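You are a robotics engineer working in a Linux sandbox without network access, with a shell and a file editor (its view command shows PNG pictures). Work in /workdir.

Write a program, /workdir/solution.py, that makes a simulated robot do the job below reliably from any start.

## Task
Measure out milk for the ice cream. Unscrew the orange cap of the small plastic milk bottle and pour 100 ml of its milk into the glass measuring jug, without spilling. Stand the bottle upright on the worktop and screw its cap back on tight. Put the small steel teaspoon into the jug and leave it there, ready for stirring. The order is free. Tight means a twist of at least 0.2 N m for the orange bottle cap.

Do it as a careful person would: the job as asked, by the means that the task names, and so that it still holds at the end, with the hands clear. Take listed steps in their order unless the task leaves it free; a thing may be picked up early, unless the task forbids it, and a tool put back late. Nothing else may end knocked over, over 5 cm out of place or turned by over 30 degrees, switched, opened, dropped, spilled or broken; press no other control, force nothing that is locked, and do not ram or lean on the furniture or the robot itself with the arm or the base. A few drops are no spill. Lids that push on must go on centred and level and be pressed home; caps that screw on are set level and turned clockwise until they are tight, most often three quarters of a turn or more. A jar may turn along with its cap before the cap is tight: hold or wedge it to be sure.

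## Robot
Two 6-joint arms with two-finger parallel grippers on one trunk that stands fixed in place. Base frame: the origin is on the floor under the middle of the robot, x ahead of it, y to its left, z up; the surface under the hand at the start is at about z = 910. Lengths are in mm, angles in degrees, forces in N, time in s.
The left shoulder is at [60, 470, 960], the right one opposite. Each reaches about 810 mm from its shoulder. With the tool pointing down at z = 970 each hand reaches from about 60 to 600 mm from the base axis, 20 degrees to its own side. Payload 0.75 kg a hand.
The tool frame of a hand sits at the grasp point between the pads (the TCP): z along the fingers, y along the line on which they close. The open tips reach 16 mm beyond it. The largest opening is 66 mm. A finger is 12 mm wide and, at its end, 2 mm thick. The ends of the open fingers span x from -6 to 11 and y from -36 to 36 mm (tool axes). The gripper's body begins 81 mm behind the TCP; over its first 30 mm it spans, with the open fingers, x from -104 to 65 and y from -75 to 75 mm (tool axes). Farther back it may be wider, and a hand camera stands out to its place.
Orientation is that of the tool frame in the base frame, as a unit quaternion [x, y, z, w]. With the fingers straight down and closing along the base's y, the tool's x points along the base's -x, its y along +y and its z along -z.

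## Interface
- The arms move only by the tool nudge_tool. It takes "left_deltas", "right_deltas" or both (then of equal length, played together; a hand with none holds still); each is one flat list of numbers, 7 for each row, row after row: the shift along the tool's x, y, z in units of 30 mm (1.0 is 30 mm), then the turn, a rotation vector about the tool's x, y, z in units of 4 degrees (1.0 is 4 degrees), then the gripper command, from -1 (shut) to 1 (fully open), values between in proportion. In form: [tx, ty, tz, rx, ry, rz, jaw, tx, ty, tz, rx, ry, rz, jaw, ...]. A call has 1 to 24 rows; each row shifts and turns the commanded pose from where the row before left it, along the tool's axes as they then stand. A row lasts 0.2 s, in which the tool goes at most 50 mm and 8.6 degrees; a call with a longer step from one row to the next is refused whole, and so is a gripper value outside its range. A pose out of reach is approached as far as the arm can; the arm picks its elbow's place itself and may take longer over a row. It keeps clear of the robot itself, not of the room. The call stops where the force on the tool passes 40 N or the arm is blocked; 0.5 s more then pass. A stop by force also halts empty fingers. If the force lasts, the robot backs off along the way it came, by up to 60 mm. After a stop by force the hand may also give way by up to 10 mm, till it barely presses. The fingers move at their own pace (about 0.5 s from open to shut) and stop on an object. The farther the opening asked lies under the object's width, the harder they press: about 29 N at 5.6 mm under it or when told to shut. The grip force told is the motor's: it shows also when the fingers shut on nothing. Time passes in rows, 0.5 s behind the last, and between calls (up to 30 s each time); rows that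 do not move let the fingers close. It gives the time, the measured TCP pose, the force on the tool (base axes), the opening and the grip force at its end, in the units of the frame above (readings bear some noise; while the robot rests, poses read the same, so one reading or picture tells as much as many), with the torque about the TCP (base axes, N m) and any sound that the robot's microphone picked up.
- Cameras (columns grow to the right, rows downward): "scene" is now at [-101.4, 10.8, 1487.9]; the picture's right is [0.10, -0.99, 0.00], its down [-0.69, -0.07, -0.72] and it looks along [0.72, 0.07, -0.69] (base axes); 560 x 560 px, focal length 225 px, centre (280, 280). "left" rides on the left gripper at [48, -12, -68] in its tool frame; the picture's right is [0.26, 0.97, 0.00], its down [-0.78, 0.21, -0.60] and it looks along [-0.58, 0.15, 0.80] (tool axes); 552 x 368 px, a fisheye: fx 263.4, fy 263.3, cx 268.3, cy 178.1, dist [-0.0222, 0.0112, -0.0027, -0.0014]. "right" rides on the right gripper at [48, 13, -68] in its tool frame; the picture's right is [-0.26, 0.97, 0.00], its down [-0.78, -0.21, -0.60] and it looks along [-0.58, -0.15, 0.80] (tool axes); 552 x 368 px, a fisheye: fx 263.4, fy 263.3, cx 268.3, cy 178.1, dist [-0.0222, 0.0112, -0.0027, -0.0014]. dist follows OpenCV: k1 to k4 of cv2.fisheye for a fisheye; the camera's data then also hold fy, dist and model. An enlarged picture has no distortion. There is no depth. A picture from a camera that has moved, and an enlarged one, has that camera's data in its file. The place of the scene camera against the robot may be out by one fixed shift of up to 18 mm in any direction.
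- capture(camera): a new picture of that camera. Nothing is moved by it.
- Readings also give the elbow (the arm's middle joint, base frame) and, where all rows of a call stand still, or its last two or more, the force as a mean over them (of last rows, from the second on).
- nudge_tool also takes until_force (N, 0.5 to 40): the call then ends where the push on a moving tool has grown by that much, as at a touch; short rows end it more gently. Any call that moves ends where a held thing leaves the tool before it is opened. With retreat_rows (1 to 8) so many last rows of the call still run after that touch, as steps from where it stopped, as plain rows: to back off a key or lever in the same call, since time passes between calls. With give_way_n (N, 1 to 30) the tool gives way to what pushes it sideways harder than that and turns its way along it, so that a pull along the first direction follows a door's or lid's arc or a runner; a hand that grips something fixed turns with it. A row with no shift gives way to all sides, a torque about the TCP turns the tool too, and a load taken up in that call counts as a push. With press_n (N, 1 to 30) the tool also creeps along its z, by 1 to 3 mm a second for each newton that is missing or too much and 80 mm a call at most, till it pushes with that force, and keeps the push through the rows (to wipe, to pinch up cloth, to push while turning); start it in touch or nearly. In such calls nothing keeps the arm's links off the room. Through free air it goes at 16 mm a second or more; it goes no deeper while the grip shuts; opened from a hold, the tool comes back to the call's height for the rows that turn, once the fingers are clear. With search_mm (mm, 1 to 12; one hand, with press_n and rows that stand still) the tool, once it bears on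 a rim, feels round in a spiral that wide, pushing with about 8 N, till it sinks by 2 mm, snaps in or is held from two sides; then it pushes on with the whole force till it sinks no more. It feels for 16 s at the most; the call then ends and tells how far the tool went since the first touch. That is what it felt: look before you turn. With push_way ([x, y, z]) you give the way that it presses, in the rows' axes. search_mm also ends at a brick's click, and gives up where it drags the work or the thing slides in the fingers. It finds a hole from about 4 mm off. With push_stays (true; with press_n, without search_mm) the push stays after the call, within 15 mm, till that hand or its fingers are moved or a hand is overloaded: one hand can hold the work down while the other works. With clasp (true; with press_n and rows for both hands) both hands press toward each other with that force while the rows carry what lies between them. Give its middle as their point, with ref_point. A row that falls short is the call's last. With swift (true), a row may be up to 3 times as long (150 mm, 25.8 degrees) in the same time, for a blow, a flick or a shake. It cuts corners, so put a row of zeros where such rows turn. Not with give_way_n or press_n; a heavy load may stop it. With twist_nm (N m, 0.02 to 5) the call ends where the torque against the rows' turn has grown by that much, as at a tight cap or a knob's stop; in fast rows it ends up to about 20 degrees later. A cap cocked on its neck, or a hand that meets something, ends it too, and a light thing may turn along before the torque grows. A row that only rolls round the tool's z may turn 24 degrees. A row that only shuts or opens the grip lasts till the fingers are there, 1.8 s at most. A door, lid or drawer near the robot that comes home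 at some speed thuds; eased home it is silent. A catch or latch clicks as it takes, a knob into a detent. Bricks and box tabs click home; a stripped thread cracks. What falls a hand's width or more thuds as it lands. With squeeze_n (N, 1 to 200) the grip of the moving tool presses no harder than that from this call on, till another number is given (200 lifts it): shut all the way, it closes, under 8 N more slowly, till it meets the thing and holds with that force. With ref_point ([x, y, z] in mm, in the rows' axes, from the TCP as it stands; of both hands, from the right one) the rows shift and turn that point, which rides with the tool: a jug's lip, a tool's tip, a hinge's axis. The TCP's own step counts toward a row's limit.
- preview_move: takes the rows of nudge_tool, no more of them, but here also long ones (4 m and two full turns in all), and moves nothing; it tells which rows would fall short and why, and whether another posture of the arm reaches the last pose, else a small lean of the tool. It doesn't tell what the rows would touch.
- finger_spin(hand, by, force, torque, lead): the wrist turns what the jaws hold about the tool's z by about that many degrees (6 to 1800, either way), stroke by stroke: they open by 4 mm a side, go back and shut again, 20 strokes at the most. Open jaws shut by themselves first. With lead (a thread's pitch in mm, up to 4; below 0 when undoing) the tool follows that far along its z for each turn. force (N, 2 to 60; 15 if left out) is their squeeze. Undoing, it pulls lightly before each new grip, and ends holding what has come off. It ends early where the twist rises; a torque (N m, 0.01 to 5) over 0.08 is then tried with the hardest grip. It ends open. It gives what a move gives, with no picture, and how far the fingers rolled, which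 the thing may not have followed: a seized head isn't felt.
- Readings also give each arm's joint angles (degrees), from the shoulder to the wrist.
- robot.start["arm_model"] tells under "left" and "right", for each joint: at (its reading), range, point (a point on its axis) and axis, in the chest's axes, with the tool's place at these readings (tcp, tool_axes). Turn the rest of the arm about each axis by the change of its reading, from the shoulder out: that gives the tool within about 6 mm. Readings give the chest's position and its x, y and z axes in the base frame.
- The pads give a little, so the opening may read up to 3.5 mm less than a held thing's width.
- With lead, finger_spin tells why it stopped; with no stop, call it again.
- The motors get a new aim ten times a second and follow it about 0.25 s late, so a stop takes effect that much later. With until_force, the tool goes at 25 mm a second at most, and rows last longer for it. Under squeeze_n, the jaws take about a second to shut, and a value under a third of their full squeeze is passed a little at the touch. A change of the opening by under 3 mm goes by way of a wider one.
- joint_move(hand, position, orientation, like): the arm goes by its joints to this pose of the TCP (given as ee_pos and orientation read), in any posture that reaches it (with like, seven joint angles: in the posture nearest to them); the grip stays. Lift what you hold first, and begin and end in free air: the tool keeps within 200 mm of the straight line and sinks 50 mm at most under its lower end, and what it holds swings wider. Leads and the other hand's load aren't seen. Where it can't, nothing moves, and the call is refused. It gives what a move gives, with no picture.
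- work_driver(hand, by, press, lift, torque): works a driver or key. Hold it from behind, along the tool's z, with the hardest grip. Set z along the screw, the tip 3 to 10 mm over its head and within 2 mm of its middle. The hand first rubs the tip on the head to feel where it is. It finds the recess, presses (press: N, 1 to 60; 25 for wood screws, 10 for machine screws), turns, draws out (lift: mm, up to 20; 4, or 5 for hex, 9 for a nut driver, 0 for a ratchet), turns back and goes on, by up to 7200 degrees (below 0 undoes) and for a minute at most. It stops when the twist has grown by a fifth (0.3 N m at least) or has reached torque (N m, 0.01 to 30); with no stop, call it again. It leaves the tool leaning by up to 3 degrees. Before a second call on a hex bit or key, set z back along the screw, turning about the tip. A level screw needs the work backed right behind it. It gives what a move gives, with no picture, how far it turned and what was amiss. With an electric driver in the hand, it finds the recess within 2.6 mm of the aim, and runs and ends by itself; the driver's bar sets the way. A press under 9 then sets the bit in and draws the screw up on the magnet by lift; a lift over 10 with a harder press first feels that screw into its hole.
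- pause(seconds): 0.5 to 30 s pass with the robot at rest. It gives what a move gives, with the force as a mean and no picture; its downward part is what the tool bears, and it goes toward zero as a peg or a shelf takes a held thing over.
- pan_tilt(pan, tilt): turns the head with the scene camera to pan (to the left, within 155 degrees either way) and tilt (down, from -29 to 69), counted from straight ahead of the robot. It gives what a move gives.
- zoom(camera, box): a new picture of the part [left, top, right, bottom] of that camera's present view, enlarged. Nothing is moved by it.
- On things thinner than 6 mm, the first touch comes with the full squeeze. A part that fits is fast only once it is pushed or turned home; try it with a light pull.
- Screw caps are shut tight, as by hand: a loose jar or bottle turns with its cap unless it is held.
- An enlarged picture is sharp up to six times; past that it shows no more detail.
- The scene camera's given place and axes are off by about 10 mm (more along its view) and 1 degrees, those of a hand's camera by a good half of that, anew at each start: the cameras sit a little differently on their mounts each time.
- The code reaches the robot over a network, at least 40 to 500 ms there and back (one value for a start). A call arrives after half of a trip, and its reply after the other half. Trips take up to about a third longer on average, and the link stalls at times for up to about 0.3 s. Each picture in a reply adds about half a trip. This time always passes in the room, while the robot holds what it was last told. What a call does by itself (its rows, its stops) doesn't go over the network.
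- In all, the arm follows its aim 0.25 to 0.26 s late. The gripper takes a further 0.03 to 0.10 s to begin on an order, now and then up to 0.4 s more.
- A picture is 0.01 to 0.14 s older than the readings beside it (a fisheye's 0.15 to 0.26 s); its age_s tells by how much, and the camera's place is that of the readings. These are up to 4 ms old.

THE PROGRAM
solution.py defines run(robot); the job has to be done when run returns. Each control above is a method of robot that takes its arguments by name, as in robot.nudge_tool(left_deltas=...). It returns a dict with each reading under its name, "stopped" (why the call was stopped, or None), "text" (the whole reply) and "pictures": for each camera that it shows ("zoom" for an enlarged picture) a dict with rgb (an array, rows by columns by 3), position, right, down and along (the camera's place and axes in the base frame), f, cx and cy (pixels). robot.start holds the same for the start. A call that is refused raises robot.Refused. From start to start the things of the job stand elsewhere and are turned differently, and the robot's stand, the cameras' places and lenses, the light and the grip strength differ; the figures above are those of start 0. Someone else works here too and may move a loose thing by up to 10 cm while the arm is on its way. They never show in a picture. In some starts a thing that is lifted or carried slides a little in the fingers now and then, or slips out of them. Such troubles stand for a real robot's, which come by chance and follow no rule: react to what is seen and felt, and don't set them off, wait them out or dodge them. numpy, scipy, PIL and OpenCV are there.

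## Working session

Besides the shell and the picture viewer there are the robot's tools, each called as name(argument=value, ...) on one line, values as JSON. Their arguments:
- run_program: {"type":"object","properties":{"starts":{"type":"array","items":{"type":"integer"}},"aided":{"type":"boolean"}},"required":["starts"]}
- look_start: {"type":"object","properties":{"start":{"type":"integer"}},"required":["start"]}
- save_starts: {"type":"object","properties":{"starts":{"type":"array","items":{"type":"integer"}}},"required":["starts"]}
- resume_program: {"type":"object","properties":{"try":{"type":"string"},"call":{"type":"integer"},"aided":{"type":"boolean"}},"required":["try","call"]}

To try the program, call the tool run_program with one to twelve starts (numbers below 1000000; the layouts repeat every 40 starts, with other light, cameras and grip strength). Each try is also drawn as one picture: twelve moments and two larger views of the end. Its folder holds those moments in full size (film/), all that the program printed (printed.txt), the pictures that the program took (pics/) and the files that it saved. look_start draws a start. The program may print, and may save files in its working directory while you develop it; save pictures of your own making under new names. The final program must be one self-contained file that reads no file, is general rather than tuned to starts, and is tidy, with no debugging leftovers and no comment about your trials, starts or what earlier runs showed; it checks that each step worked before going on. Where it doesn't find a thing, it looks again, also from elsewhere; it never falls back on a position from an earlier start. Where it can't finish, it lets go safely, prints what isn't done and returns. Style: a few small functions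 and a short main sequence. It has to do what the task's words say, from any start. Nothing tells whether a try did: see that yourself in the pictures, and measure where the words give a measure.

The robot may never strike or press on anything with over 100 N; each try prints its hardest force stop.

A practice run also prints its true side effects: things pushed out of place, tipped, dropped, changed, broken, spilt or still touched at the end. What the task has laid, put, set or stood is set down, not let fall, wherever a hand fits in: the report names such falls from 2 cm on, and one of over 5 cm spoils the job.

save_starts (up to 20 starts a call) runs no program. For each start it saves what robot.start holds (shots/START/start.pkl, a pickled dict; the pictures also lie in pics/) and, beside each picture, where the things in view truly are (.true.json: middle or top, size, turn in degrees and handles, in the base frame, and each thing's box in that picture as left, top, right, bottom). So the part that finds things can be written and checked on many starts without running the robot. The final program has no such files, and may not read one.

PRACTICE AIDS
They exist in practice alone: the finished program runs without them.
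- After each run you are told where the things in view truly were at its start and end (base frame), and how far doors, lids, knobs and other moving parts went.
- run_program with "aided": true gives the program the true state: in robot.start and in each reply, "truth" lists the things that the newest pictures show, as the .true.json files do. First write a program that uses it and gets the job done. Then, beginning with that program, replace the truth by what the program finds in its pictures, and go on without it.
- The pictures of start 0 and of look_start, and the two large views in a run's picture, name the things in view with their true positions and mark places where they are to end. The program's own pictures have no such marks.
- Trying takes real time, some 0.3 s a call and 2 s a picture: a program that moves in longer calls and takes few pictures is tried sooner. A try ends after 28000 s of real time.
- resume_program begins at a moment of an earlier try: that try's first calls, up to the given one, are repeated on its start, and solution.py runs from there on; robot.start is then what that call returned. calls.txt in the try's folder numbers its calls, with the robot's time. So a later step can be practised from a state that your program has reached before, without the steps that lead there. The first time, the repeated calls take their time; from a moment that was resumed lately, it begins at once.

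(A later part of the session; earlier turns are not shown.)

run_program(starts=[9030,11041,10034,201,4015,3012,179,1003,5021,160,8027,7026], aided=true)

```text
start 9030: the program ran to its end; ended at 487 s after 381 calls; force stops 0; side effects: small milk is still touched; small milk/cap is still touched; picture: runs/064_start9030/film.png
truly, at the start (base frame, mm): small milk bottle middle [608.0, -240.0, 1000.0], turned 154.0 degrees; glass measuring jug middle [626.0, -13.0, 968.0], turned -97.0 degrees; quartz worktop top [630.0, -140.0, 910.0], turned -90.0 degrees; teaspoon middle [448.0, 68.0, 917.0], turned -100.0 degrees; kitchen scale tare button middle [524.0, 680.0, 929.0], slid to -0.0 (shut 0.0, open 2.0); steel pot middle [661.0, 366.0, 1000.0], turned -64.0 degrees; orange bottle cap middle [608.0, -240.0, 1085.0], turned 154.0 degrees; top left drawer unit drawer middle [472.0, 522.0, 779.0], slid to 0.0 (shut 0.0, open 475.0); short wooden spoon middle [610.0, 612.0, 918.0], turned 0.0 degrees
truly, at the end (base frame, mm): small milk bottle middle [342.0, 103.0, 1000.0], turned -161.0 degrees; glass measuring jug middle [626.0, -13.0, 968.0], turned -97.0 degrees; quartz worktop top [630.0, -140.0, 910.0], turned -90.0 degrees; teaspoon middle [448.0, 68.0, 917.0], turned -100.0 degrees; orange bottle cap middle [342.0, 103.0, 1088.0], turned 162.0 degrees; short whisk middle [720.0, 228.0, 937.0], turned 2.0 degrees; steel pot middle [661.0, 366.0, 1000.0], turned -64.0 degrees; black pot trivet middle [620.0, 450.0, 919.0], turned -90.0 degrees
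truly, parts that move: kitchen scale tare button slides from 0 (shut) to 2 (open) mm: -0 at the start, -0 to -0 on the way, -0 at the end; top left drawer unit drawer slides from 0 (shut) to 475 (open) mm: 0 at the start, 0 to 0 on the way, 0 at the end
Trying again, as the bottle slid in the fingers.
The jug holds 0 ml.
  486 left FFTTTTFTFFFFFFTTT

start 11041: the program ran to its end; ended at 433 s after 319 calls; force stops 7, the hardest at 42 N; side effects: small milk tipped; picture: runs/064_start11041/film.png
truly, at the start (base frame, mm): small milk bottle middle [538.0, -357.0, 1000.0], turned 29.0 degrees; glass measuring jug middle [589.0, -43.0, 968.0], turned -93.0 degrees; teaspoon middle [406.0, 71.0, 917.0], turned 154.0 degrees; orange bottle cap middle [538.0, -357.0, 1085.0], turned 29.0 degrees; steel pot middle [661.0, 416.0, 1000.0], turned -64.0 degrees; black pot trivet middle [620.0, 500.0, 919.0], turned -90.0 degrees; top left drawer unit drawer middle [472.0, 572.0, 779.0], slid to 0.0 (shut 0.0, open 475.0); short wooden spoon middle [610.0, 662.0, 918.0], turned 0.0 degrees
truly, at the end (base frame, mm): small milk bottle middle [465.0, 159.0, 941.0], turned -26.0 degrees; glass measuring jug middle [589.0, -43.0, 968.0], turned -93.0 degrees; quartz worktop top [630.0, -90.0, 910.0], turned -90.0 degrees; teaspoon middle [405.0, 65.0, 917.0], turned 160.0 degrees; steel pot middle [661.0, 416.0, 1000.0], turned -64.0 degrees; orange bottle cap middle [503.0, 237.0, 942.0], turned 155.0 degrees; black pot trivet middle [620.0, 500.0, 919.0], turned -90.0 degrees; top left drawer unit drawer middle [472.0, 572.0, 779.0], slid to 0.0 (shut 0.0, open 475.0); short wooden spoon middle [610.0, 662.0, 918.0], turned 0.0 degrees
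truly, parts that move: top left drawer unit drawer slides from 0 (shut) to 475 (open) mm: 0 at the start, 0 to 0 on the way, 0 at the end; kitchen scale tare button slides from 0 (shut) to 2 (open) mm: -0 at the start, -0 to -0 on the way, -0 at the end
The jug holds 0 ml.
  388 STOPPED stopped in row 5 (left hand): the force on the tool passed its limit at 40 N (the readings are from after the 
  389 STOPPED stopped in row 3 (left hand): the force on the tool passed its limit at 40 N (the readings are from after the 
Trying again, as the left hand was stopped on its way.
  391 STOPPED stopped in row 1 (left hand): the force on the tool passed its limit at 40 N (the readings are from after the 
Trying again, as the left hand was stopped on its way.
  393 STOPPED stopped in row 1 (left hand): the force on the tool passed its limit at 40 N (the readings are from after the 
Trying again, as the left hand was stopped on its way.
  400 STOPPED stopped in row 2 (left hand): the force on the tool passed its limit at 40 N (the readings are from after the 
Giving up, as the left hand was stopped on its way.
  405 STOPPED stopped in row 9 (left hand): the force on the tool passed its limit at 42 N (the readings are from after the 
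  406 STOPPED stopped in row 3 (left hand): the force on the tool passed its limit at 40 N (the readings are from after the 
Not done: put the teaspoon into the jug; screw the cap back on.

start 10034: the program ran to its end; ended at 482 s after 356 calls; force stops 0; side effects: small milk is still touched; small milk/cap is still touched; picture: runs/064_start10034/film.png
truly, at the start (base frame, mm): small milk bottle middle [447.0, -234.0, 1000.0], turned -129.0 degrees; glass measuring jug middle [579.0, -25.0, 968.0], turned 147.0 degrees; quartz worktop top [630.0, 10.0, 910.0], turned -90.0 degrees; teaspoon middle [488.0, 238.0, 917.0], turned -163.0 degrees; orange bottle cap middle [447.0, -234.0, 1085.0], turned -129.0 degrees; steel pot middle [661.0, 516.0, 1000.0], turned -64.0 degrees; black pot trivet middle [620.0, 600.0, 919.0], turned -90.0 degrees
truly, at the end (base frame, mm): small milk bottle middle [351.0, 122.0, 1000.0], turned -89.0 degrees; glass measuring jug middle [579.0, -25.0, 968.0], turned 147.0 degrees; quartz worktop top [630.0, 10.0, 910.0], turned -90.0 degrees; teaspoon middle [488.0, 238.0, 917.0], turned -163.0 degrees; orange bottle cap middle [351.0, 123.0, 1088.0], turned -125.0 degrees; latex finger cot middle [766.0, 51.0, 916.0], turned -28.0 degrees; short whisk middle [720.0, 378.0, 937.0], turned 2.0 degrees
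The jug holds 0 ml.
  481 left TTTTFTFTTFTTFFTTT

start 201: the program ran to its end; ended at 360 s after 272 calls; force stops 6, the hardest at 47 N; side effects: small milk tipped; picture: runs/064_start201/film.png
truly, at the start (base frame, mm): small milk bottle middle [538.0, -357.0, 1000.0], turned 29.0 degrees; glass measuring jug middle [589.0, -43.0, 968.0], turned -93.0 degrees; quartz worktop top [630.0, -90.0, 910.0], turned -90.0 degrees; teaspoon middle [406.0, 71.0, 917.0], turned 154.0 degrees; orange bottle cap middle [538.0, -357.0, 1085.0], turned 29.0 degrees; steel pot middle [661.0, 416.0, 1000.0], turned -64.0 degrees; top left drawer unit drawer middle [472.0, 572.0, 779.0], slid to 0.0 (shut 0.0, open 475.0); short wooden spoon middle [610.0, 662.0, 918.0], turned 0.0 degrees
truly, at the end (base frame, mm): small milk bottle middle [352.0, 205.0, 941.0], turned 165.0 degrees; glass measuring jug middle [589.0, -43.0, 968.0], turned -93.0 degrees; quartz worktop top [630.0, -90.0, 910.0], turned -90.0 degrees; teaspoon middle [410.0, 73.0, 917.0], turned 176.0 degrees; orange bottle cap middle [372.0, 290.0, 942.0], turned -13.0 degrees; steel pot middle [661.0, 416.0, 1000.0], turned -64.0 degrees; black pot trivet middle [620.0, 500.0, 919.0], turned -90.0 degrees; top left drawer unit drawer middle [472.0, 572.0, 779.0], slid to 0.0 (shut 0.0, open 475.0); short wooden spoon middle [610.0, 662.0, 918.0], turned 0.0 degrees
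truly, parts that move: top left drawer unit drawer slides from 0 (shut) to 475 (open) mm: 0 at the start, 0 to 0 on the way, 0 at the end; kitchen scale tare button slides from 0 (shut) to 2 (open) mm: -0 at the start, -0 to -0 on the way, -0 at the end
The jug holds 0 ml.
  299 STOPPED stopped in row 5 (left hand): the force on the tool passed its limit at 40 N (the readings are from after the 
  302 STOPPED stopped in row 1 (left hand): the force on the tool passed its limit at 40 N (the readings are from after the 
Trying again, as the left hand was stopped on its way.
  303 STOPPED stopped in row 3 (left hand): the force on the tool passed its limit at 40 N (the readings are from after the 
Trying again, as the left hand was stopped on its way.
  305 STOPPED stopped in row 1 (left hand): the force on the tool passed its limit at 40 N (the readings are from after the 
Trying again, as the left hand was stopped on its way.
Giving up, as the bottle's neck was not found.
  334 STOPPED stopped in row 7 (left hand): the force on the tool passed its limit at 43 N (the readings are from after the 
  336 STOPPED stopped in row 4 (left hand): the force on the tool passed its limit at 47 N (the readings are from after the 
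Not done: put the teaspoon into the jug; screw the cap back on.

start 4015: the program ran to its end; ended at 441 s after 395 calls; force stops 0; side effects: small milk is still touched; small milk/cap is still touched; picture: runs/064_start4015/film.png
truly, at the start (base frame, mm): small milk bottle middle [630.0, -294.0, 1000.0], turned -89.0 degrees; glass measuring jug middle [606.0, -120.0, 968.0], turned -111.0 degrees; quartz worktop top [680.0, -190.0, 910.0], turned -90.0 degrees; teaspoon middle [414.0, 29.0, 917.0], turned -163.0 degrees; orange bottle cap middle [630.0, -294.0, 1085.0], turned -89.0 degrees; kitchen scale tare button middle [574.0, 630.0, 929.0], slid to -0.0 (shut 0.0, open 2.0); steel pot middle [711.0, 316.0, 1000.0], turned -64.0 degrees; top left drawer unit drawer middle [522.0, 472.0, 779.0], slid to 0.0 (shut 0.0, open 475.0); black pot trivet middle [670.0, 400.0, 919.0], turned -90.0 degrees
truly, at the end (base frame, mm): small milk bottle middle [346.0, 102.0, 1000.0], turned -44.0 degrees; glass measuring jug middle [606.0, -120.0, 968.0], turned -111.0 degrees; quartz worktop top [680.0, -190.0, 910.0], turned -90.0 degrees; teaspoon middle [414.0, 29.0, 917.0], turned -163.0 degrees; orange bottle cap middle [345.0, 103.0, 1088.0], turned -86.0 degrees; short whisk middle [770.0, 178.0, 937.0], turned 2.0 degrees; steel pot middle [711.0, 316.0, 1000.0], turned -64.0 degrees; black pot trivet middle [670.0, 400.0, 919.0], turned -90.0 degrees
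truly, parts that move: kitchen scale tare button slides from 0 (shut) to 2 (open) mm: -0 at the start, -0 to -0 on the way, -0 at the end; top left drawer unit drawer slides from 0 (shut) to 475 (open) mm: 0 at the start, 0 to 0 on the way, 0 at the end
The jug holds 0 ml.
  440 left TTTTTFFFFTTTFTTTT

start 3012: the program ran to its end; ended at 645 s after 500 calls; force stops 0; side effects: small milk is still touched; small milk/cap is still touched; picture: runs/064_start3012/film.png
truly, at the start (base frame, mm): small milk bottle middle [478.0, -71.0, 1000.0], turned -77.0 degrees; glass measuring jug middle [618.0, 130.0, 968.0], turned -67.0 degrees; quartz worktop top [630.0, 60.0, 910.0], turned -90.0 degrees; teaspoon middle [409.0, 276.0, 917.0], turned -43.0 degrees; steel pot middle [661.0, 566.0, 1000.0], turned -64.0 degrees; black pot trivet middle [620.0, 650.0, 919.0], turned -90.0 degrees; top right drawer unit drawer middle [472.0, -606.0, 779.0], slid to 0.0 (shut 0.0, open 475.0); orange bottle cap middle [478.0, -71.0, 1085.0], turned -77.0 degrees
truly, at the end (base frame, mm): small milk bottle middle [378.0, -113.0, 1000.0], turned -74.0 degrees; glass measuring jug middle [618.0, 130.0, 968.0], turned -67.0 degrees; quartz worktop top [630.0, 60.0, 910.0], turned -90.0 degrees; teaspoon middle [409.0, 276.0, 917.0], turned -43.0 degrees; orange bottle cap middle [378.0, -113.0, 1088.0], turned -112.0 degrees; latex finger cot middle [766.0, 101.0, 916.0], turned -28.0 degrees
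truly, parts that move: top right drawer unit drawer slides from 0 (shut) to 475 (open) mm: 0 at the start, 0 to 0 on the way, 0 at the end
The jug holds 0 ml.
  644 right FTTTTTFFFFFFFFFFT

start 179: the program ran to its end; ended at 417 s after 344 calls; force stops 0; side effects: small milk is still touched; small milk/cap is still touched; picture: runs/064_start179/film.png
truly, at the start (base frame, mm): small milk bottle middle [413.0, -32.0, 1000.0], turned -83.0 degrees; glass measuring jug middle [590.0, 223.0, 968.0], turned -97.0 degrees; quartz worktop top [630.0, 60.0, 910.0], turned -90.0 degrees; teaspoon middle [408.0, 136.0, 917.0], turned 69.0 degrees; steel pot middle [661.0, 566.0, 1000.0], turned -64.0 degrees; black pot trivet middle [620.0, 650.0, 919.0], turned -90.0 degrees; top right drawer unit drawer middle [472.0, -606.0, 779.0], slid to 0.0 (shut 0.0, open 475.0)
truly, at the end (base frame, mm): small milk bottle middle [371.0, -136.0, 1000.0], turned -86.0 degrees; glass measuring jug middle [590.0, 223.0, 968.0], turned -97.0 degrees; quartz worktop top [630.0, 60.0, 910.0], turned -90.0 degrees; teaspoon middle [408.0, 136.0, 917.0], turned 69.0 degrees; orange bottle cap middle [370.0, -136.0, 1088.0], turned -128.0 degrees
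truly, parts that move: top right drawer unit drawer slides from 0 (shut) to 475 (open) mm: 0 at the start, 0 to 0 on the way, 0 at the end
The jug holds 0 ml.
  417 right TTTTFTFFTFFFTFFTTT

start 1003: the program ran to its end; ended at 503 s after 406 calls; force stops 1, the hardest at 40 N; side effects: none; picture: runs/064_start1003/film.png
truly, at the start (base frame, mm): small milk bottle middle [426.0, -93.0, 1000.0], turned 88.0 degrees; glass measuring jug middle [595.0, 115.0, 968.0], turned 47.0 degrees; quartz worktop top [630.0, 10.0, 910.0], turned -90.0 degrees; teaspoon middle [371.0, 29.0, 917.0], turned 24.0 degrees; steel pot middle [661.0, 516.0, 1000.0], turned -64.0 degrees; orange bottle cap middle [426.0, -93.0, 1085.0], turned 88.0 degrees; black pot trivet middle [620.0, 600.0, 919.0], turned -90.0 degrees
truly, at the end (base frame, mm): small milk bottle middle [347.0, -127.0, 1000.0], turned 92.0 degrees; glass measuring jug middle [595.0, 115.0, 968.0], turned 47.0 degrees; quartz worktop top [630.0, 10.0, 910.0], turned -90.0 degrees; teaspoon middle [371.0, 29.0, 917.0], turned 24.0 degrees; orange bottle cap middle [350.0, -220.0, 919.0], turned 55.0 degrees; steel pot middle [661.0, 516.0, 1000.0], turned -64.0 degrees; black pot trivet middle [620.0, 600.0, 919.0], turned -90.0 degrees; top right drawer unit drawer middle [472.0, -656.0, 779.0], slid to 0.0 (shut 0.0, open 475.0)
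truly, parts that move: right base cupboard door turns from 0 (shut) to 108 (open) degrees: 0 at the start, 0 to 0 on the way, 0 at the end; top right drawer unit drawer slides from 0 (shut) to 475 (open) mm: 0 at the start, 0 to 0 on the way, 0 at the end
The jug holds 0 ml.
  398 STOPPED stopped in row 3 (right hand): the force on the tool passed its limit at 40 N (the readings are from after the
Trying again, as the right hand was stopped on its way.
Trying again, as the bottle's neck was not found.
Trying again, as the bottle's neck was not found.
Giving up, as the bottle's neck was not found.
Not done: put the teaspoon into the jug; screw the cap back on.

start 5021: the program ran to its end; ended at 530 s after 390 calls; force stops 0; side effects: small milk is still touched; small milk/cap is still touched; picture: runs/064_start5021/film.png
truly, at the start (base frame, mm): small milk bottle middle [485.0, -122.0, 1000.0], turned 122.0 degrees; glass measuring jug middle [626.0, 143.0, 968.0], turned -5.0 degrees; quartz worktop top [630.0, -40.0, 910.0], turned -90.0 degrees; teaspoon middle [332.0, 182.0, 917.0], turned 176.0 degrees; steel pot middle [661.0, 466.0, 1000.0], turned -64.0 degrees; orange bottle cap middle [485.0, -122.0, 1085.0], turned 122.0 degrees; top left drawer unit drawer middle [472.0, 622.0, 779.0], slid to 0.0 (shut 0.0, open 475.0)
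truly, at the end (base frame, mm): small milk bottle middle [351.0, -126.0, 1000.0], turned 130.0 degrees; glass measuring jug middle [626.0, 143.0, 968.0], turned -5.0 degrees; quartz worktop top [630.0, -40.0, 910.0], turned -90.0 degrees; teaspoon middle [332.0, 182.0, 917.0], turned 176.0 degrees; orange bottle cap middle [351.0, -127.0, 1088.0], turned 89.0 degrees; latex finger cot middle [766.0, 1.0, 916.0], turned -28.0 degrees
truly, parts that move: top left drawer unit drawer slides from 0 (shut) to 475 (open) mm: 0 at the start, 0 to 0 on the way, 0 at the end; kitchen scale tare button slides from 0 (shut) to 2 (open) mm: -0 at the start, -0 to -0 on the way, -0 at the end
The jug holds 0 ml.
  530 right TFTTFTTFFFFFFFTTT

start 160: the program ran to its end; ended at 457 s after 350 calls; force stops 1, the hardest at 40 N; side effects: small milk is still touched; small milk/cap is still touched; picture: runs/064_start160/film.png
truly, at the start (base frame, mm): small milk bottle middle [647.0, -234.0, 1000.0], turned -5.0 degrees; glass measuring jug middle [625.0, 109.0, 968.0], turned -84.0 degrees; quartz worktop top [630.0, -40.0, 910.0], turned -90.0 degrees; teaspoon middle [464.0, 175.0, 917.0], turned -118.0 degrees; steel pot middle [661.0, 466.0, 1000.0], turned -64.0 degrees; orange bottle cap middle [647.0, -234.0, 1085.0], turned -5.0 degrees; top left drawer unit drawer middle [472.0, 622.0, 779.0], slid to 0.0 (shut 0.0, open 475.0)
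truly, at the end (base frame, mm): small milk bottle middle [379.0, -130.0, 1002.0], turned 20.0 degrees; glass measuring jug middle [625.0, 109.0, 968.0], turned -84.0 degrees; quartz worktop top [630.0, -40.0, 910.0], turned -90.0 degrees; teaspoon middle [464.0, 175.0, 917.0], turned -118.0 degrees; orange bottle cap middle [356.0, -143.0, 1133.0], turned -25.0 degrees; latex finger cot middle [766.0, 1.0, 916.0], turned -28.0 degrees
truly, parts that move: top left drawer unit drawer slides from 0 (shut) to 475 (open) mm: 0 at the start, 0 to 0 on the way, 0 at the end
The jug holds 0 ml.
  318 STOPPED stopped in row 4 (right hand): the force on the tool passed its limit at 40 N (the readings are from after the
  454 right TTTTTFTFFFTFFT

start 8027: the program ran to its end; ended at 392 s after 344 calls; force stops 0; side effects: small milk is still touched; small milk/cap is still touched; picture: runs/064_start8027/film.png
truly, at the start (base frame, mm): small milk bottle middle [653.0, -325.0, 1000.0], turned 140.0 degrees; glass measuring jug middle [645.0, -82.0, 968.0], turned 92.0 degrees; quartz worktop top [630.0, -240.0, 910.0], turned -90.0 degrees; teaspoon middle [339.0, -199.0, 917.0], turned -65.0 degrees; kitchen scale tare button middle [524.0, 580.0, 929.0], slid to -0.0 (shut 0.0, open 2.0); orange bottle cap middle [653.0, -325.0, 1085.0], turned 140.0 degrees; steel pot middle [661.0, 266.0, 1000.0], turned -64.0 degrees; short wooden spoon middle [610.0, 512.0, 918.0], turned 0.0 degrees; top left drawer unit drawer middle [472.0, 422.0, 779.0], slid to 0.0 (shut 0.0, open 475.0); kitchen scale middle [610.0, 635.0, 919.0], turned -90.0 degrees
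truly, at the end (base frame, mm): small milk bottle middle [357.0, 114.0, 1000.0], turned -166.0 degrees; glass measuring jug middle [645.0, -82.0, 968.0], turned 92.0 degrees; quartz worktop top [630.0, -240.0, 910.0], turned -90.0 degrees; teaspoon middle [339.0, -199.0, 917.0], turned -65.0 degrees; orange bottle cap middle [356.0, 113.0, 1099.0], turned 159.0 degrees; steel pot middle [661.0, 266.0, 1000.0], turned -64.0 degrees; short whisk middle [720.0, 128.0, 937.0], turned 2.0 degrees; black pot trivet middle [620.0, 350.0, 919.0], turned -90.0 degrees; top left drawer unit drawer middle [472.0, 422.0, 779.0], slid to 0.0 (shut 0.0, open 475.0)
truly, parts that move: kitchen scale tare button slides from 0 (shut) to 2 (open) mm: -0 at the start, -0 to -0 on the way, -0 at the end; top left drawer unit drawer slides from 0 (shut) to 475 (open) mm: 0 at the start, 0 to 0 on the way, 0 at the end
The jug holds 0 ml.
  392 left TTFTTFTTFTFTTFFTTF

start 7026: the program ran to its end; ended at 105 s after 95 calls; force stops 0; side effects: small milk tipped; picture: runs/064_start7026/film.png
truly, at the start (base frame, mm): small milk bottle middle [414.0, -201.0, 1000.0], turned -76.0 degrees; glass measuring jug middle [580.0, -64.0, 968.0], turned 11.0 degrees; quartz worktop top [630.0, -40.0, 910.0], turned -90.0 degrees; teaspoon middle [377.0, 169.0, 917.0], turned -104.0 degrees; orange bottle cap middle [414.0, -201.0, 1085.0], turned -76.0 degrees; steel pot middle [661.0, 466.0, 1000.0], turned -64.0 degrees; black pot trivet middle [620.0, 550.0, 919.0], turned -90.0 degrees; top left drawer unit drawer middle [472.0, 622.0, 779.0], slid to 0.0 (shut 0.0, open 475.0)
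truly, at the end (base frame, mm): small milk bottle middle [498.0, 110.0, 941.0], turned -110.0 degrees; glass measuring jug middle [580.0, -64.0, 968.0], turned 11.0 degrees; quartz worktop top [630.0, -40.0, 910.0], turned -90.0 degrees; teaspoon middle [375.0, 170.0, 917.0], turned -105.0 degrees; steel pot middle [661.0, 466.0, 1000.0], turned -64.0 degrees; black pot trivet middle [620.0, 550.0, 919.0], turned -90.0 degrees; top left drawer unit drawer middle [472.0, 622.0, 779.0], slid to 0.0 (shut 0.0, open 475.0)
truly, parts that move: top left drawer unit drawer slides from 0 (shut) to 475 (open) mm: 0 at the start, 0 to 0 on the way, 0 at the end
Trying again, as the left hand did not see the bottle.
Trying again, as the bottle was not found.
Trying again, as the bottle was not found.
Giving up, as the bottle was not found.
Not done: put the teaspoon into the jug; pour the milk; screw the cap back on.
```

```bash
cd /workdir; for s in 11041 201 1003 160; do echo "=== $s"; n=$(grep -n STOPPED runs/064_start$s/log.txt | head -1 | cut -d: -f1); sed -n "$((n-9)),$((n+22))p" runs/064_start$s/log.txt | grep -v ' fit ' | cut -c1-190; done
```

```text
=== 11041
 378.5#287 l p=[ 384.8  168.3 1125.3] dp=[ 0.  -0.8 -0.9] dR=[ 0.5 -0.6 -0. ] q=[ 44  21  49  -2 112 161] F=[-17.6, 15.6, -15.4] M=[-0.34, -0.2, -0.02] w=39.5
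 380.2#288 l p=[ 381.4  165.7 1114. ] dp=[-0.7 -0.5  0.8] dR=[ 0.4 -0.6  0.2] q=[ 44  20  53   0 109 162] F=[18.2, -18.0, 12.6] M=[0.35, 0.22, 0.01] w=39.5
 380.2#289 l capseat 39.5 [1.7 0.5 7.8] le cap:[375.0, 158.0, 1103.0],43.0,0 bottle:[375.0, 158.0, 1000.0],85.0,0
 380.2#290 l neck cap-neck [-0.2 -0.4 18.7] true [-1.  0. 18.]
 383.6#291 l p=[ 381.4  165.3 1100.2] dp=[-0.6 -0.9 -0.3] dR=[ 0.4 -0.5  0.2] q=[ 44  19  57   0 106 162] F=[17.4, -18.1, 11.1] M=[0.36, 0.19, -0.02] w=39.5
 384.9#292 l p=[ 379.6  166.1 1098.6] dp=[-2.4 -0.1  6.1] dR=[-0.4 -1.1  0.4] q=[ 44  18  59   0 104 162] F=[16.1, -15.8, 14.9] M=[0.4, 0.4, 0.05] w=39.5
 384.9#292 l set_cap_on True [ 1.2 -1.3  4.4]
 387.6#294 STOPPED stopped in row 5 (left hand): the force on the tool passed its limit at 40 N (the readings are from after the 
 387.6#294 l p=[ 382.4  164.5 1112.4] dp=[0. 0. 0.] dR=[0. 0. 0.] q=[ 44  22  50  -1 112 161] F=[7.0, -6.9, 5.2] M=[0.29, 0.29, 0.06] w=39.5
 387.6#294 fail the left hand was stopped on its way
 389.0#295 STOPPED stopped in row 3 (left hand): the force on the tool passed its limit at 40 N (the readings are from after the 
 389.0#295 l p=[ 380.4  166.2 1134.8] dp=[0. 0. 0.] dR=[0. 0. 0.] q=[ 44  24  41  -1 118 161] F=[7.0, -7.6, 8.7] M=[0.4, 0.47, -0.03] w=39.5
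 389.0#295 PRINT Trying again, as the left hand was stopped on its way.
 390.1#296 l p=[ 374.9  171.3 1138.1] dp=[  4.5  -4.5 -19.4] dR=[1.3 1.5 0. ] q=[ 44  25  40  -1 121 161] F=[25.3, -25.4, 0.9] M=[-0.34, -0.52, 0.08] w=39.5
 391.2#297 STOPPED stopped in row 1 (left hand): the force on the tool passed its limit at 40 N (the readings are from after the 
 391.2#297 l p=[ 372.9  174.2 1138.7] dp=[0. 0. 0.] dR=[0. 0. 0.] q=[ 44  23  42   0 120 161] F=[-17.1, 17.7, -19.4] M=[-0.43, -0.02, -0.1] w=39.5
 391.2#297 PRINT Trying again, as the left hand was stopped on its way.
 392.6#298 STOPPED stopped in row 1 (left hand): the force on the tool passed its limit at 40 N (the readings are from after the 
 392.6#298 l p=[ 366.7  178.1 1147.9] dp=[0. 0. 0.] dR=[0. 0. 0.] q=[ 45  25  39  -1 125 161] F=[10.5, -11.3, 13.0] M=[0.29, 0.36, 0.02] w=39.5
 392.6#298 PRINT Trying again, as the left hand was stopped on its way.
 393.6#299 l p=[ 361.1  185.9 1153. ] dp=[-6.6 -2.1 -7. ] dR=[ 0.8  2.  -0.9] q=[ 43  18  47   1 118 160] F=[22.1, -28.0, 8.7] M=[0.33, 0.42, 0.1] w=39.5
 394.7#300 l p=[ 359.5  187.5 1152.9] dp=[-8.2 -0.6 16. ] dR=[-2.1 -0.9 -0.8] q=[ 43  14  54   1 112 160] F=[15.7, -22.4, 14.3] M=[0.19, 0.73, 0.07] w=39.5
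 394.7#301 l capseat 39.5 [1.8 0.4 8.6] le cap:[353.0, 180.0, 1142.0],41.0,5 bottle:[353.0, 172.0, 1055.0],88.0,5
 399.6#303 STOPPED stopped in row 2 (left hand): the force on the tool passed its limit at 40 N (the readings are from after the 
 399.6#303 l p=[ 362.9  184.  1158.4] dp=[0. 0. 0.] dR=[0. 0. 0.] q=[ 43  18  47   2 117 160] F=[9.2, -7.8, 9.8] M=[0.28, 0.4, 0.06] w=39.5
 399.6#303 PRINT Giving up, as the left hand was stopped on its way.
 400.5#304 l p=[ 362.8  183.9 1158.2] dp=[-0.1 -0.1 -0.2] dR=[-0.  0. -0.] q=[ 43  18  47   2 117 160] F=[8.6, -7.2, 8.9] M=[0.27, 0.45, 0.04] w=39.5
 402.4#305 l p=[ 364.2  236.6 1131.9] dp=[-14.5 -17.5  11.9] dR=[-3.3 -0.2 -2.6] q=[ 37   5  70   3 104 152] F=[8.3, -31.2, 15.6] M=[-0.74, 1.46, -0.07] w=41.8
=== 201
 290.7#231 l p=[ 373.9  146.4 1125.5] dp=[-2.2  0.2 -1.7] dR=[ 0.2  0.1 -0.1] q=[ 47  23  46  -1 112 161] F=[-12.2, 12.3, -10.3] M=[-0.16, 0.0, -0.03] w=39.2
 292.6#232 l p=[ 371.3  142.8 1114.1] dp=[-1.9 -0.6 -0.1] dR=[-0.3 -0.2  0.3] q=[ 47  22  50   0 109 162] F=[12.1, -12.3, 6.2] M=[0.14, -0.03, 0.01] w=39.2
 292.6#233 l capseat 39.2 [-0.5  0.5  6.9] le cap:[364.0, 135.0, 1104.0],40.0,1 bottle:[363.0, 135.0, 1000.0],81.0,0
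 292.6#234 l neck cap-neck [ 1.4 -0.1 19.3] true [ 1.  0. 20.]
 295.6#235 l p=[ 369.8  143.6 1104.6] dp=[-3.4  0.2  3.7] dR=[-0.8 -0.3  0.2] q=[ 47  20  55   0 105 162] F=[13.4, -15.9, 10.3] M=[0.27, 0.19, 0.01] w=39.2
 296.8#236 l p=[ 369.3  143.3 1098. ] dp=[-3.9 -0.1  5.1] dR=[-0.8 -0.1  0.2] q=[ 47  20  57   0 104 162] F=[16.3, -16.3, 14.2] M=[0.41, 0.59, 0.0] w=39.2
 296.8#236 l set_cap_on True [ 1.4 -2.5  3.7]
 299.2#238 STOPPED stopped in row 5 (left hand): the force on the tool passed its limit at 40 N (the readings are from after the 
 299.2#238 l p=[ 372.3  141.1 1112.3] dp=[0. 0. 0.] dR=[0. 0. 0.] q=[ 47  25  46   0 113 161] F=[7.4, -9.6, 9.6] M=[0.26, 0.46, -0.03] w=39.2
 299.2#238 fail the left hand was stopped on its way
 300.4#239 l p=[ 362.7  150.8 1133.4] dp=[  5.3  -6.1 -22.8] dR=[1.4 1.7 0.1] q=[ 47  26  40   0 120 161] F=[5.0, -11.6, -25.6] M=[-0.33, -0.6, 0.14] w=39.2
 301.6#240 STOPPED stopped in row 1 (left hand): the force on the tool passed its limit at 40 N (the readings are from after the 
 301.6#240 l p=[ 363.9  152.  1133.3] dp=[0. 0. 0.] dR=[0. 0. 0.] q=[ 47  25  41   1 119 161] F=[13.6, -12.6, 14.3] M=[0.11, 0.55, -0.07] w=39.2
 301.6#240 PRINT Trying again, as the left hand was stopped on its way.
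 303.2#241 STOPPED stopped in row 3 (left hand): the force on the tool passed its limit at 40 N (the readings are from after the 
 303.2#241 l p=[ 356.1  159.1 1138.1] dp=[0. 0. 0.] dR=[0. 0. 0.] q=[ 47  25  40   0 123 161] F=[14.5, -14.9, 13.4] M=[0.23, 0.42, 0.04] w=39.0
 303.2#241 PRINT Trying again, as the left hand was stopped on its way.
 304.2#242 l p=[ 349.8  163.2 1151.6] dp=[-0.2 -2.4 -5.5] dR=[0.8 0.8 0. ] q=[ 47  25  38   0 125 162] F=[11.5, -13.4, -18.9] M=[-0.35, -0.33, 0.01] w=39.0
 305.3#243 STOPPED stopped in row 1 (left hand): the force on the tool passed its limit at 40 N (the readings are from after the 
 305.3#243 l p=[ 350.6  162.6 1152.1] dp=[0. 0. 0.] dR=[0. 0. 0.] q=[ 47  24  39   1 123 162] F=[-16.7, 18.2, -21.3] M=[-0.54, -0.18, -0.06] w=39.2
 305.3#243 PRINT Trying again, as the left hand was stopped on its way.
 306.4#244 l p=[ 350.5  162.9 1165.5] dp=[-7.9 -1.5  5.5] dR=[-0.6  0.6 -0.9] q=[ 47  21  41   2 120 161] F=[22.5, -32.3, 9.1] M=[0.43, 0.58, 0.11] w=39.2
 307.9#245 l p=[ 351.2  161.7 1146.2] dp=[-7.2 -2.7  9.1] dR=[-1.3 -0.1 -0.8] q=[ 47  17  51   1 113 161] F=[12.7, -10.6, 23.7] M=[0.32, 0.56, -0.05] w=39.0
 307.9#246 l capseat 39.0 [-0.5  0.4  6.9] le cap:[345.0, 154.0, 1136.0],38.0,4 bottle:[346.0, 148.0, 1049.0],86.0,4
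 312.0#248 l p=[ 355.8  156.  1145.4] dp=[ -2.6  -8.3 -14.6] dR=[ 1.1  2.2 -0.9] q=[ 47  23  42   1 119 161] F=[-17.4, 20.3, -19.9] M=[-0.34, -0.59, -0.11] w=39.0
 313.1#249 l p=[ 337.4  166.3 1146.2] dp=[  5.4  -8.7 -13.8] dR=[0.8 1.  0.6] q=[ 48  16  53   1 114 163] F=[20.6, -20.1, 13.5] M=[0.27, -0.29, -0.02] w=39.0
 314.2#250 l p=[ 329.2  173.5 1144.9] dp=[-2.9 -1.4  7.7] dR=[-1.4 -0.6  0.5] q=[ 48  11  61   1 109 163] F=[17.7, -16.8, 22.4] M=[0.47, -0.2, 0.13] w=39.0
=== 1003
 390.9#329 r p=[ 343.6 -122.8 1103. ] dp=[-0.3 -1.3  3.6] dR=[ 0.2 -0.1  0. ] q=[  51   19   56   -3  104 -160] F=[13.5, 15.8, 10.7] M=[-0.23, 0.3, 0.04] w=38.8
 392.1#330 r p=[ 343.8 -123.8 1098.3] dp=[-0.2 -2.2  6.9] dR=[ 0.7 -0.7 -0.1] q=[  51   18   59   -3  102 -160] F=[11.9, 14.9, 12.6] M=[-0.56, 0.35, 0.0] w=38.8
 392.1#330 r set_cap_on True [3.1 3.1 4. ]
 394.1#332 r p=[ 344.7 -120.1 1113.4] dp=[  4.4   0.5 -12.9] dR=[-1.7  1.1 -0.5] q=[  51   23   47   -2  112 -159] F=[-16.3, -22.8, -27.4] M=[-0.04, -0.65, -0.01] w=38.8
 395.7#333 r p=[ 343.3 -122.  1111.9] dp=[-0.1  1.1 -1.4] dR=[-0.1  0.5 -0.2] q=[  51   21   52   -3  108 -159] F=[15.2, 19.5, 10.2] M=[-0.16, 0.65, -0.07] w=38.8
 395.7#334 r capseat 38.8 [ 0.  -0.2 10.4] le cap:[347.0, -130.0, 1101.0],54.0,0 bottle:[347.0, -130.0, 1014.0],91.0,0
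 395.7#335 fail the bottle's neck was not seen
 398.4#336 STOPPED stopped in row 3 (right hand): the force on the tool passed its limit at 40 N (the readings are from after the
 398.4#336 r p=[ 344.2 -121.1 1134.4] dp=[0. 0. 0.] dR=[0. 0. 0.] q=[  51   26   38   -3  118 -160] F=[7.1, 8.1, 10.2] M=[-0.25, 0.48, 0.03] w=38.8
 398.4#336 PRINT Trying again, as the right hand was stopped on its way.
 399.4#337 r p=[ 337.6 -125.7 1142.6] dp=[  4.6   9.2 -14.2] dR=[-0.7  0.7  0.2] q=[  51   26   37   -3  121 -160] F=[16.3, 21.8, -7.8] M=[0.72, -0.45, -0.12] w=38.8
 400.4#338 r p=[ 319.5 -145.8 1174.1] dp=[-5.5 -7.2 14.1] dR=[ 1.6 -0.6 -0.1] q=[  51   17   45   -2  117 -159] F=[14.7, 16.5, 15.3] M=[-0.3, 0.13, -0.04] w=38.8
 401.4#339 r p=[ 320.6 -142.6 1145.8] dp=[-4.4 -4.1  8.3] dR=[ 1.3 -0.3 -0.3] q=[  51   15   55   -2  110 -159] F=[13.5, 16.9, 12.4] M=[-0.26, 0.12, 0.0] w=38.8
 401.4#340 r capseat 38.8 [ 0.2 -0.3 11. ] le cap:[324.0, -151.0, 1134.0],54.0,4 bottle:[348.0, -131.0, 1036.0],92.0,1
 405.2#342 r p=[ 323.  -140.4 1161.1] dp=[-2.  -1.9  1.1] dR=[ 0.4  0.5 -0.3] q=[  51   19   45   -2  117 -159] F=[-11.2, -12.4, -12.8] M=[0.2, -0.1, 0.02] w=38.8
 406.4#343 r p=[ 315.5 -166.7 1163.2] dp=[-2.  -0.7  3.2] dR=[ 0.7 -0.1 -0. ] q=[  50   11   56   -3  113 -161] F=[12.3, 14.9, 12.4] M=[-0.14, 0.27, -0.01] w=38.8
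 407.2#344 r p=[ 316.8 -167.6 1138.1] dp=[-0.7 -1.6 -0. ] dR=[0.6 0.3 0. ] q=[  50    9   64   -2  107 -161] F=[11.5, 14.5, 9.8] M=[-0.26, 0.11, -0.09] w=38.8
 407.2#345 r capseat 38.8 [-0.1 -0.3 11.1] le cap:[320.0, -176.0, 1126.0],55.0,3 bottle:[348.0, -131.0, 1033.0],92.0,1
 414.0#347 r p=[ 317.2 -167.2 1160.6] dp=[-0.2 -1.2  0.6] dR=[0.5 0.3 0.1] q=[  50   12   56   -2  113 -161] F=[-9.3, -11.9, -12.8] M=[0.23, -0.08, 0.08] w=38.8
 415.1#348 r p=[ 295.9 -130.1 1161. ] dp=[-2.  1.  1.] dR=[0.2 0.5 0.1] q=[  55   16   49   -2  116 -155] F=[-9.8, -15.7, -13.8] M=[0.3, -0.13, 0.09] w=38.8
 415.9#349 r p=[ 296.1 -129.  1139.8] dp=[-1.7  2.1  1.6] dR=[ 0.4  0.4 -0.2] q=[  55   14   57   -2  110 -155] F=[10.6, 16.6, 10.7] M=[-0.16, 0.13, 0.05] w=38.8
 415.9#350 r capseat 38.8 [ 1.  -0.  10.3] le cap:[300.0, -137.0, 1129.0],55.0,3 bottle:[348.0, -131.0, 1031.0],92.0,2
 415.9#351 PRINT Trying again, as the bottle's neck was not found.
 422.6#352 r p=[ 295.8 -129.6 1160.2] dp=[-2.1  1.5  0.2] dR=[ 0.2  0.4 -0. ] q=[  55   16   49   -3  115 -155] F=[-10.0, -13.9, -13.2] M=[0.22, -0.05, 0.01] w=38.8
=== 160
 310.2#224 r p=[ 399.5 -133.4 1111.4] dp=[ 1.4 -0.8  1.9] dR=[ 0.3 -0.1 -0.3] q=[  45   29   38    2  114 -159] F=[20.3, 21.1, 14.7] M=[-0.21, 0.33, 0.0] w=38.7
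 310.2#225 r capseat 38.7 [0.4 0.  4.7] le cap:[386.0, -123.0, 1105.0],-23.0,1 bottle:[386.0, -124.0, 1000.0],21.0,0
 310.2#226 r neck cap-neck [ 0.6  0.1 20.8] true [ 0.  1. 20.]
 313.4#227 r p=[ 399.4 -133.9 1097.4] dp=[ 1.3 -1.2  2.8] dR=[ 0.3 -0.3 -0.2] q=[  45   27   44    2  110 -159] F=[19.0, 20.6, 12.1] M=[-0.18, 0.35, 0.0] w=38.7
 314.7#228 r p=[ 398.8 -134.4 1094.6] dp=[ 0.7 -1.7  7.9] dR=[ 0.9 -0.9 -0.1] q=[  45   26   47    2  108 -159] F=[17.0, 18.9, 15.4] M=[-0.54, 0.24, 0.01] w=38.7
 314.7#228 r set_cap_on True [4.5 5.4 4.6]
 317.0#230 r p=[ 393.3 -136.8 1099.9] dp=[  5.7   2.3 -20.5] dR=[-1.5  1.3 -0.7] q=[  45   30   40    3  116 -158] F=[13.8, 11.9, -15.4] M=[0.54, -0.35, -0.06] w=38.7
 318.3#231 STOPPED stopped in row 4 (right hand): the force on the tool passed its limit at 40 N (the readings are from after the
 318.3#231 r p=[ 393.5 -136.1 1101.6] dp=[0. 0. 0.] dR=[0. 0. 0.] q=[  45   30   39    3  116 -158] F=[-3.9, -3.5, -3.2] M=[-0.01, -0.01, -0.02] w=38.7
 318.3#231 fail the right hand was stopped on its way
 319.6#232 r p=[ 363.8 -165.9 1158.4] dp=[-1.6 -2.   5.2] dR=[ 0.8 -0.6 -0.2] q=[  45   23   39    3  122 -158] F=[8.9, 10.6, 3.0] M=[0.19, -0.25, -0.02] w=38.7
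 320.7#233 r p=[ 360.8 -160.7 1165.1] dp=[-3.1 -4.3  8.3] dR=[ 1.   0.1 -0.1] q=[  46   23   37    2  122 -158] F=[-2.5, -2.9, -8.3] M=[0.17, -0.01, 0.06] w=38.7
 321.7#234 r p=[ 376.4 -144.2 1131.7] dp=[ 0.1 -0.5 -0.6] dR=[ 0.3  0.2 -0.3] q=[  47   26   40    2  118 -158] F=[2.4, 0.6, 8.1] M=[-0.19, 0.31, 0.13] w=38.7
 321.7#235 r capseat 38.7 [0.1 0.1 5.4] le cap:[364.0, -134.0, 1124.0],-23.0,3 bottle:[380.0, -127.0, 1005.0],20.0,1
 321.7#236 r neck cap-neck [-15.4  -6.2  34.4] true [-16.  -7.  33.]
 326.0#237 r p=[ 382.7 -141.3 1123.7] dp=[ 0.8  0.7 -4. ] dR=[-0.2  0.4 -0. ] q=[  46   27   39    3  118 -158] F=[-5.3, -3.1, -0.2] M=[-0.33, 0.16, -0.03] w=38.7
 327.9#238 r p=[ 392.3 -138.  1111.9] dp=[ 0.5 -0.1 -4.3] dR=[-0.4  0.4 -0.3] q=[  46   29   38    2  116 -159] F=[-7.6, -7.8, -2.6] M=[-0.18, 0.3, 0.01] w=38.7
 327.9#239 r capseat 38.7 [-0.  -0.   5.5] le cap:[379.0, -128.0, 1105.0],-23.0,3 bottle:[380.0, -127.0, 1004.0],20.0,1
 327.9#240 r neck cap-neck [-0.4 -0.9 15.4] true [-1. -1. 16.]
 330.9#241 r p=[ 393.  -139.4 1109.9] dp=[ 1.3 -1.5  3. ] dR=[ 0.2 -0.5 -0. ] q=[  46   27   42    1  114 -159] F=[20.0, 19.5, 15.6] M=[-0.24, 0.23, 0.0] w=38.7
 332.2#242 r p=[ 392.  -140.2 1107.3] dp=[ 0.3 -2.3  8.5] dR=[ 0.7 -1.1  0. ] q=[  46   25   45    1  111 -159] F=[17.5, 17.0, 16.7] M=[-0.21, 0.19, -0.08] w=38.7
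 332.2#242 r set_cap_on False [ 3.6  0.  10. ]
 334.2#244 r p=[ 382.9 -144.1 1124.9] dp=[ 0.8 -2.  -2.9] dR=[-0.5  0.3 -0.2] q=[  46   27   39    3  118 -158] F=[7.4, 6.4, -0.6] M=[0.17, -0.34, -0.03] w=38.7
 336.2#245 r p=[ 394.1 -139.  1110.7] dp=[ 2.2 -1.1 -5.7] dR=[-0.7  0.3 -0.1] q=[  46   29   38    1  116 -159] F=[-17.6, -18.3, -14.9] M=[0.26, -0.12, 0.02] w=38.7
 336.2#246 r capseat 38.7 [ 0.  -0.   5.5] le cap:[381.0, -129.0, 1104.0],-23.0,3 bottle:[380.0, -127.0, 1001.0],20.0,1
```

View /workdir/runs/064_start7026/film.png

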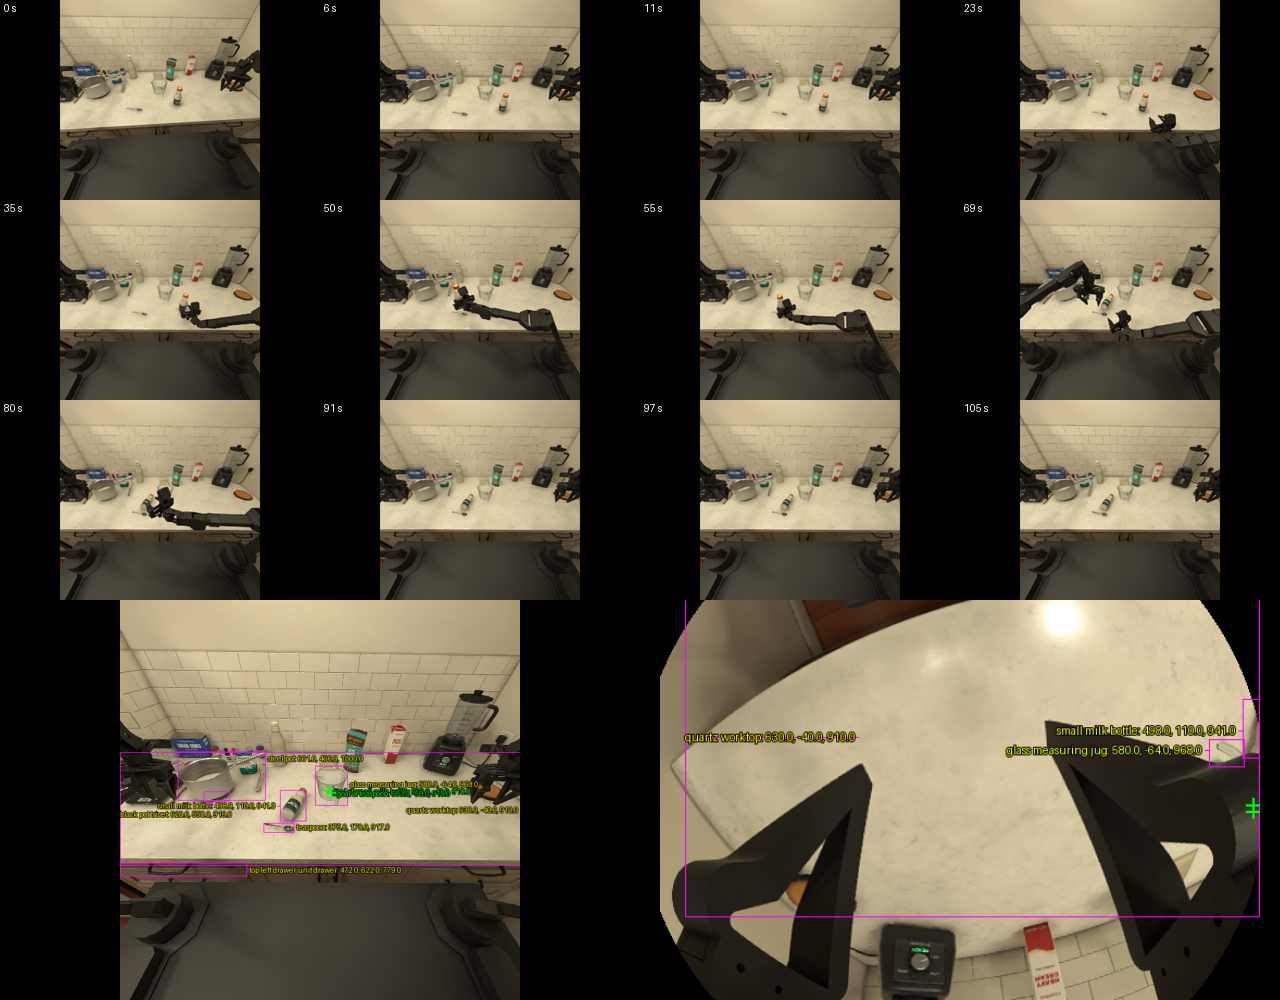

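```bash
cd /workdir; grep -v ' fit ' runs/064_start7026/log.txt | sed -n '/grip -1/,/did not see/p' | cut -c1-190 | head -60
```

```text
  38.6#35 r grip -1 58.6
  38.6#36 r seat True 58.6 (array([ 4. , -0. , 64.7]), array([0.3, 0.7, 0. ])) bottle:[415.0, -200.0, 1000.0],-76.0,0
  41.2#37 r p=[ 403.8 -159.6 1005.8] dp=[-1.  -1.6  7.7] dR=[ 1.3 -0.  -0.1] q=[  55    3  131 -134   48  145] F=[-1.3, 0.0, -15.1] M=[0.12, -0.43, -0.22] w=58.6
  41.2#38 r seat True 58.6 (array([ 3.9, -0. , 64.7]), array([0.3, 0.7, 0. ])) bottle:[414.0, -202.0, 1033.0],-76.0,1
  44.7#39 r p=[ 402.9 -159.4 1113. ] dp=[-1.9 -1.5 -0.1] dR=[ 0.2  0.2 -0.3] q=[  56   -9  121 -107   39  111] F=[-0.5, 1.2, -13.4] M=[-0.01, -0.33, -0.39] w=58.6
  44.7#40 r seat True 58.6 (array([ 4. , -0. , 64.8]), array([0.2, 0.7, 0. ])) bottle:[413.0, -201.0, 1139.0],-75.0,1
  50.1#41 r p=[ 344.5  185.7 1071.8] dp=[ -1.6   9.  -42.9] dR=[-3.5  0.8  0.2] q=[ 73  41  53 -75  35  71] F=[-5.8, -26.5, -5.9] M=[0.07, -0.15, 0.21] w=58.6
  50.1#42 r seat True 58.6 (array([ 4.4, -0.1, 70.2]), array([-0.2, -0.2,  0. ])) bottle:[380.0, 147.0, 1095.0],-50.0,4
  53.4#43 r p=[342.2 181.  993.7] dp=[ -4.2   4.1 -16.5] dR=[-1.5  0.8  0.5] q=[  73   43   65 -105   32  105] F=[1.4, 3.0, 2.4] M=[-0.03, 0.25, 0.36] w=58.6
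  54.5#44 r p=[343.3 178.  989.7] dp=[-3.1  1.1 -2.5] dR=[ 0.1 -0.1  0.1] q=[  73   44   67 -111   33  112] F=[1.9, 2.8, 2.5] M=[-0.07, 0.3, 0.34] w=58.6
  55.3#45 r p=[342.8 178.6 989.4] dp=[-3.5  1.7  2.2] dR=[ 0.3 -0.5  0.3] q=[  73   44   67 -113   33  113] F=[0.6, 2.9, 2.1] M=[0.12, -0.03, -0.37] w=58.6
  56.1#46 r p=[342.5 179.3 989.4] dp=[-3.9  2.4  7.2] dR=[ 0.5 -0.6  0.5] q=[  73   44   67 -113   33  114] F=[0.3, 2.7, 3.9] M=[-0.14, 0.27, 0.23] w=58.6
  57.2#47 r touch True [-4.6  2.3  9. ]
  58.6#48 r grip 1 65.9
  61.0#49 r p=[318.3 154.3 998.9] dp=[ 2.4 -0.2  3.6] dR=[ 0.1 -0.6 -0.2] q=[  75   37   78 -119   37  120] F=[7.5, 22.3, -4.3] M=[-0.2, 0.34, 0.36] w=65.9
  62.9#50 TEXT ['heard: thud']
  62.9#50 r p=[ 232.4   71.5 1014.8] dp=[ 0.1 -0.  -3. ] dR=[-0.   0.2  0. ] q=[  84   20  105 -121   47  129] F=[3.5, 15.9, -4.1] M=[-0.2, 0.17, 0.37] w=65.9
  62.9#51 find bottle 0.38 [355.8 133.6 902.7] r[-0.3 -2.8 -0. ] bottle:[498.0, 110.0, 941.0],-110.0,90
  62.9#54 find bottle 0 None bottle:[498.0, 110.0, 941.0],-110.0,90
  62.9#55 find bottle 0 None bottle:[498.0, 110.0, 941.0],-110.0,90
  69.0#56 l p=[ 251.8  146.8 1160.4] dp=[0.5 0.3 0.4] dR=[ 0.1 -0.5  0.1] q=[ 60   7  61   0 111  50] F=[-7.9, 15.7, -14.7] M=[-0.4, -0.17, -0.08] w=66.0
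  70.1#57 l p=[ 250.1  146.1 1134.8] dp=[-1.2 -0.4 -2.2] dR=[ 0.6 -0.2  0.1] q=[ 60   5  69   0 106  51] F=[10.2, -17.1, 11.6] M=[0.3, 0.24, -0.04] w=66.0
  70.1#58 find bottle 0.4 [386.1 127.8 898.7] r[-0.6  0.3 -0. ] bottle:[498.0, 110.0, 941.0],-110.0,90
  70.1#58 PRINT Trying again, as the left hand did not see the bottle.
```

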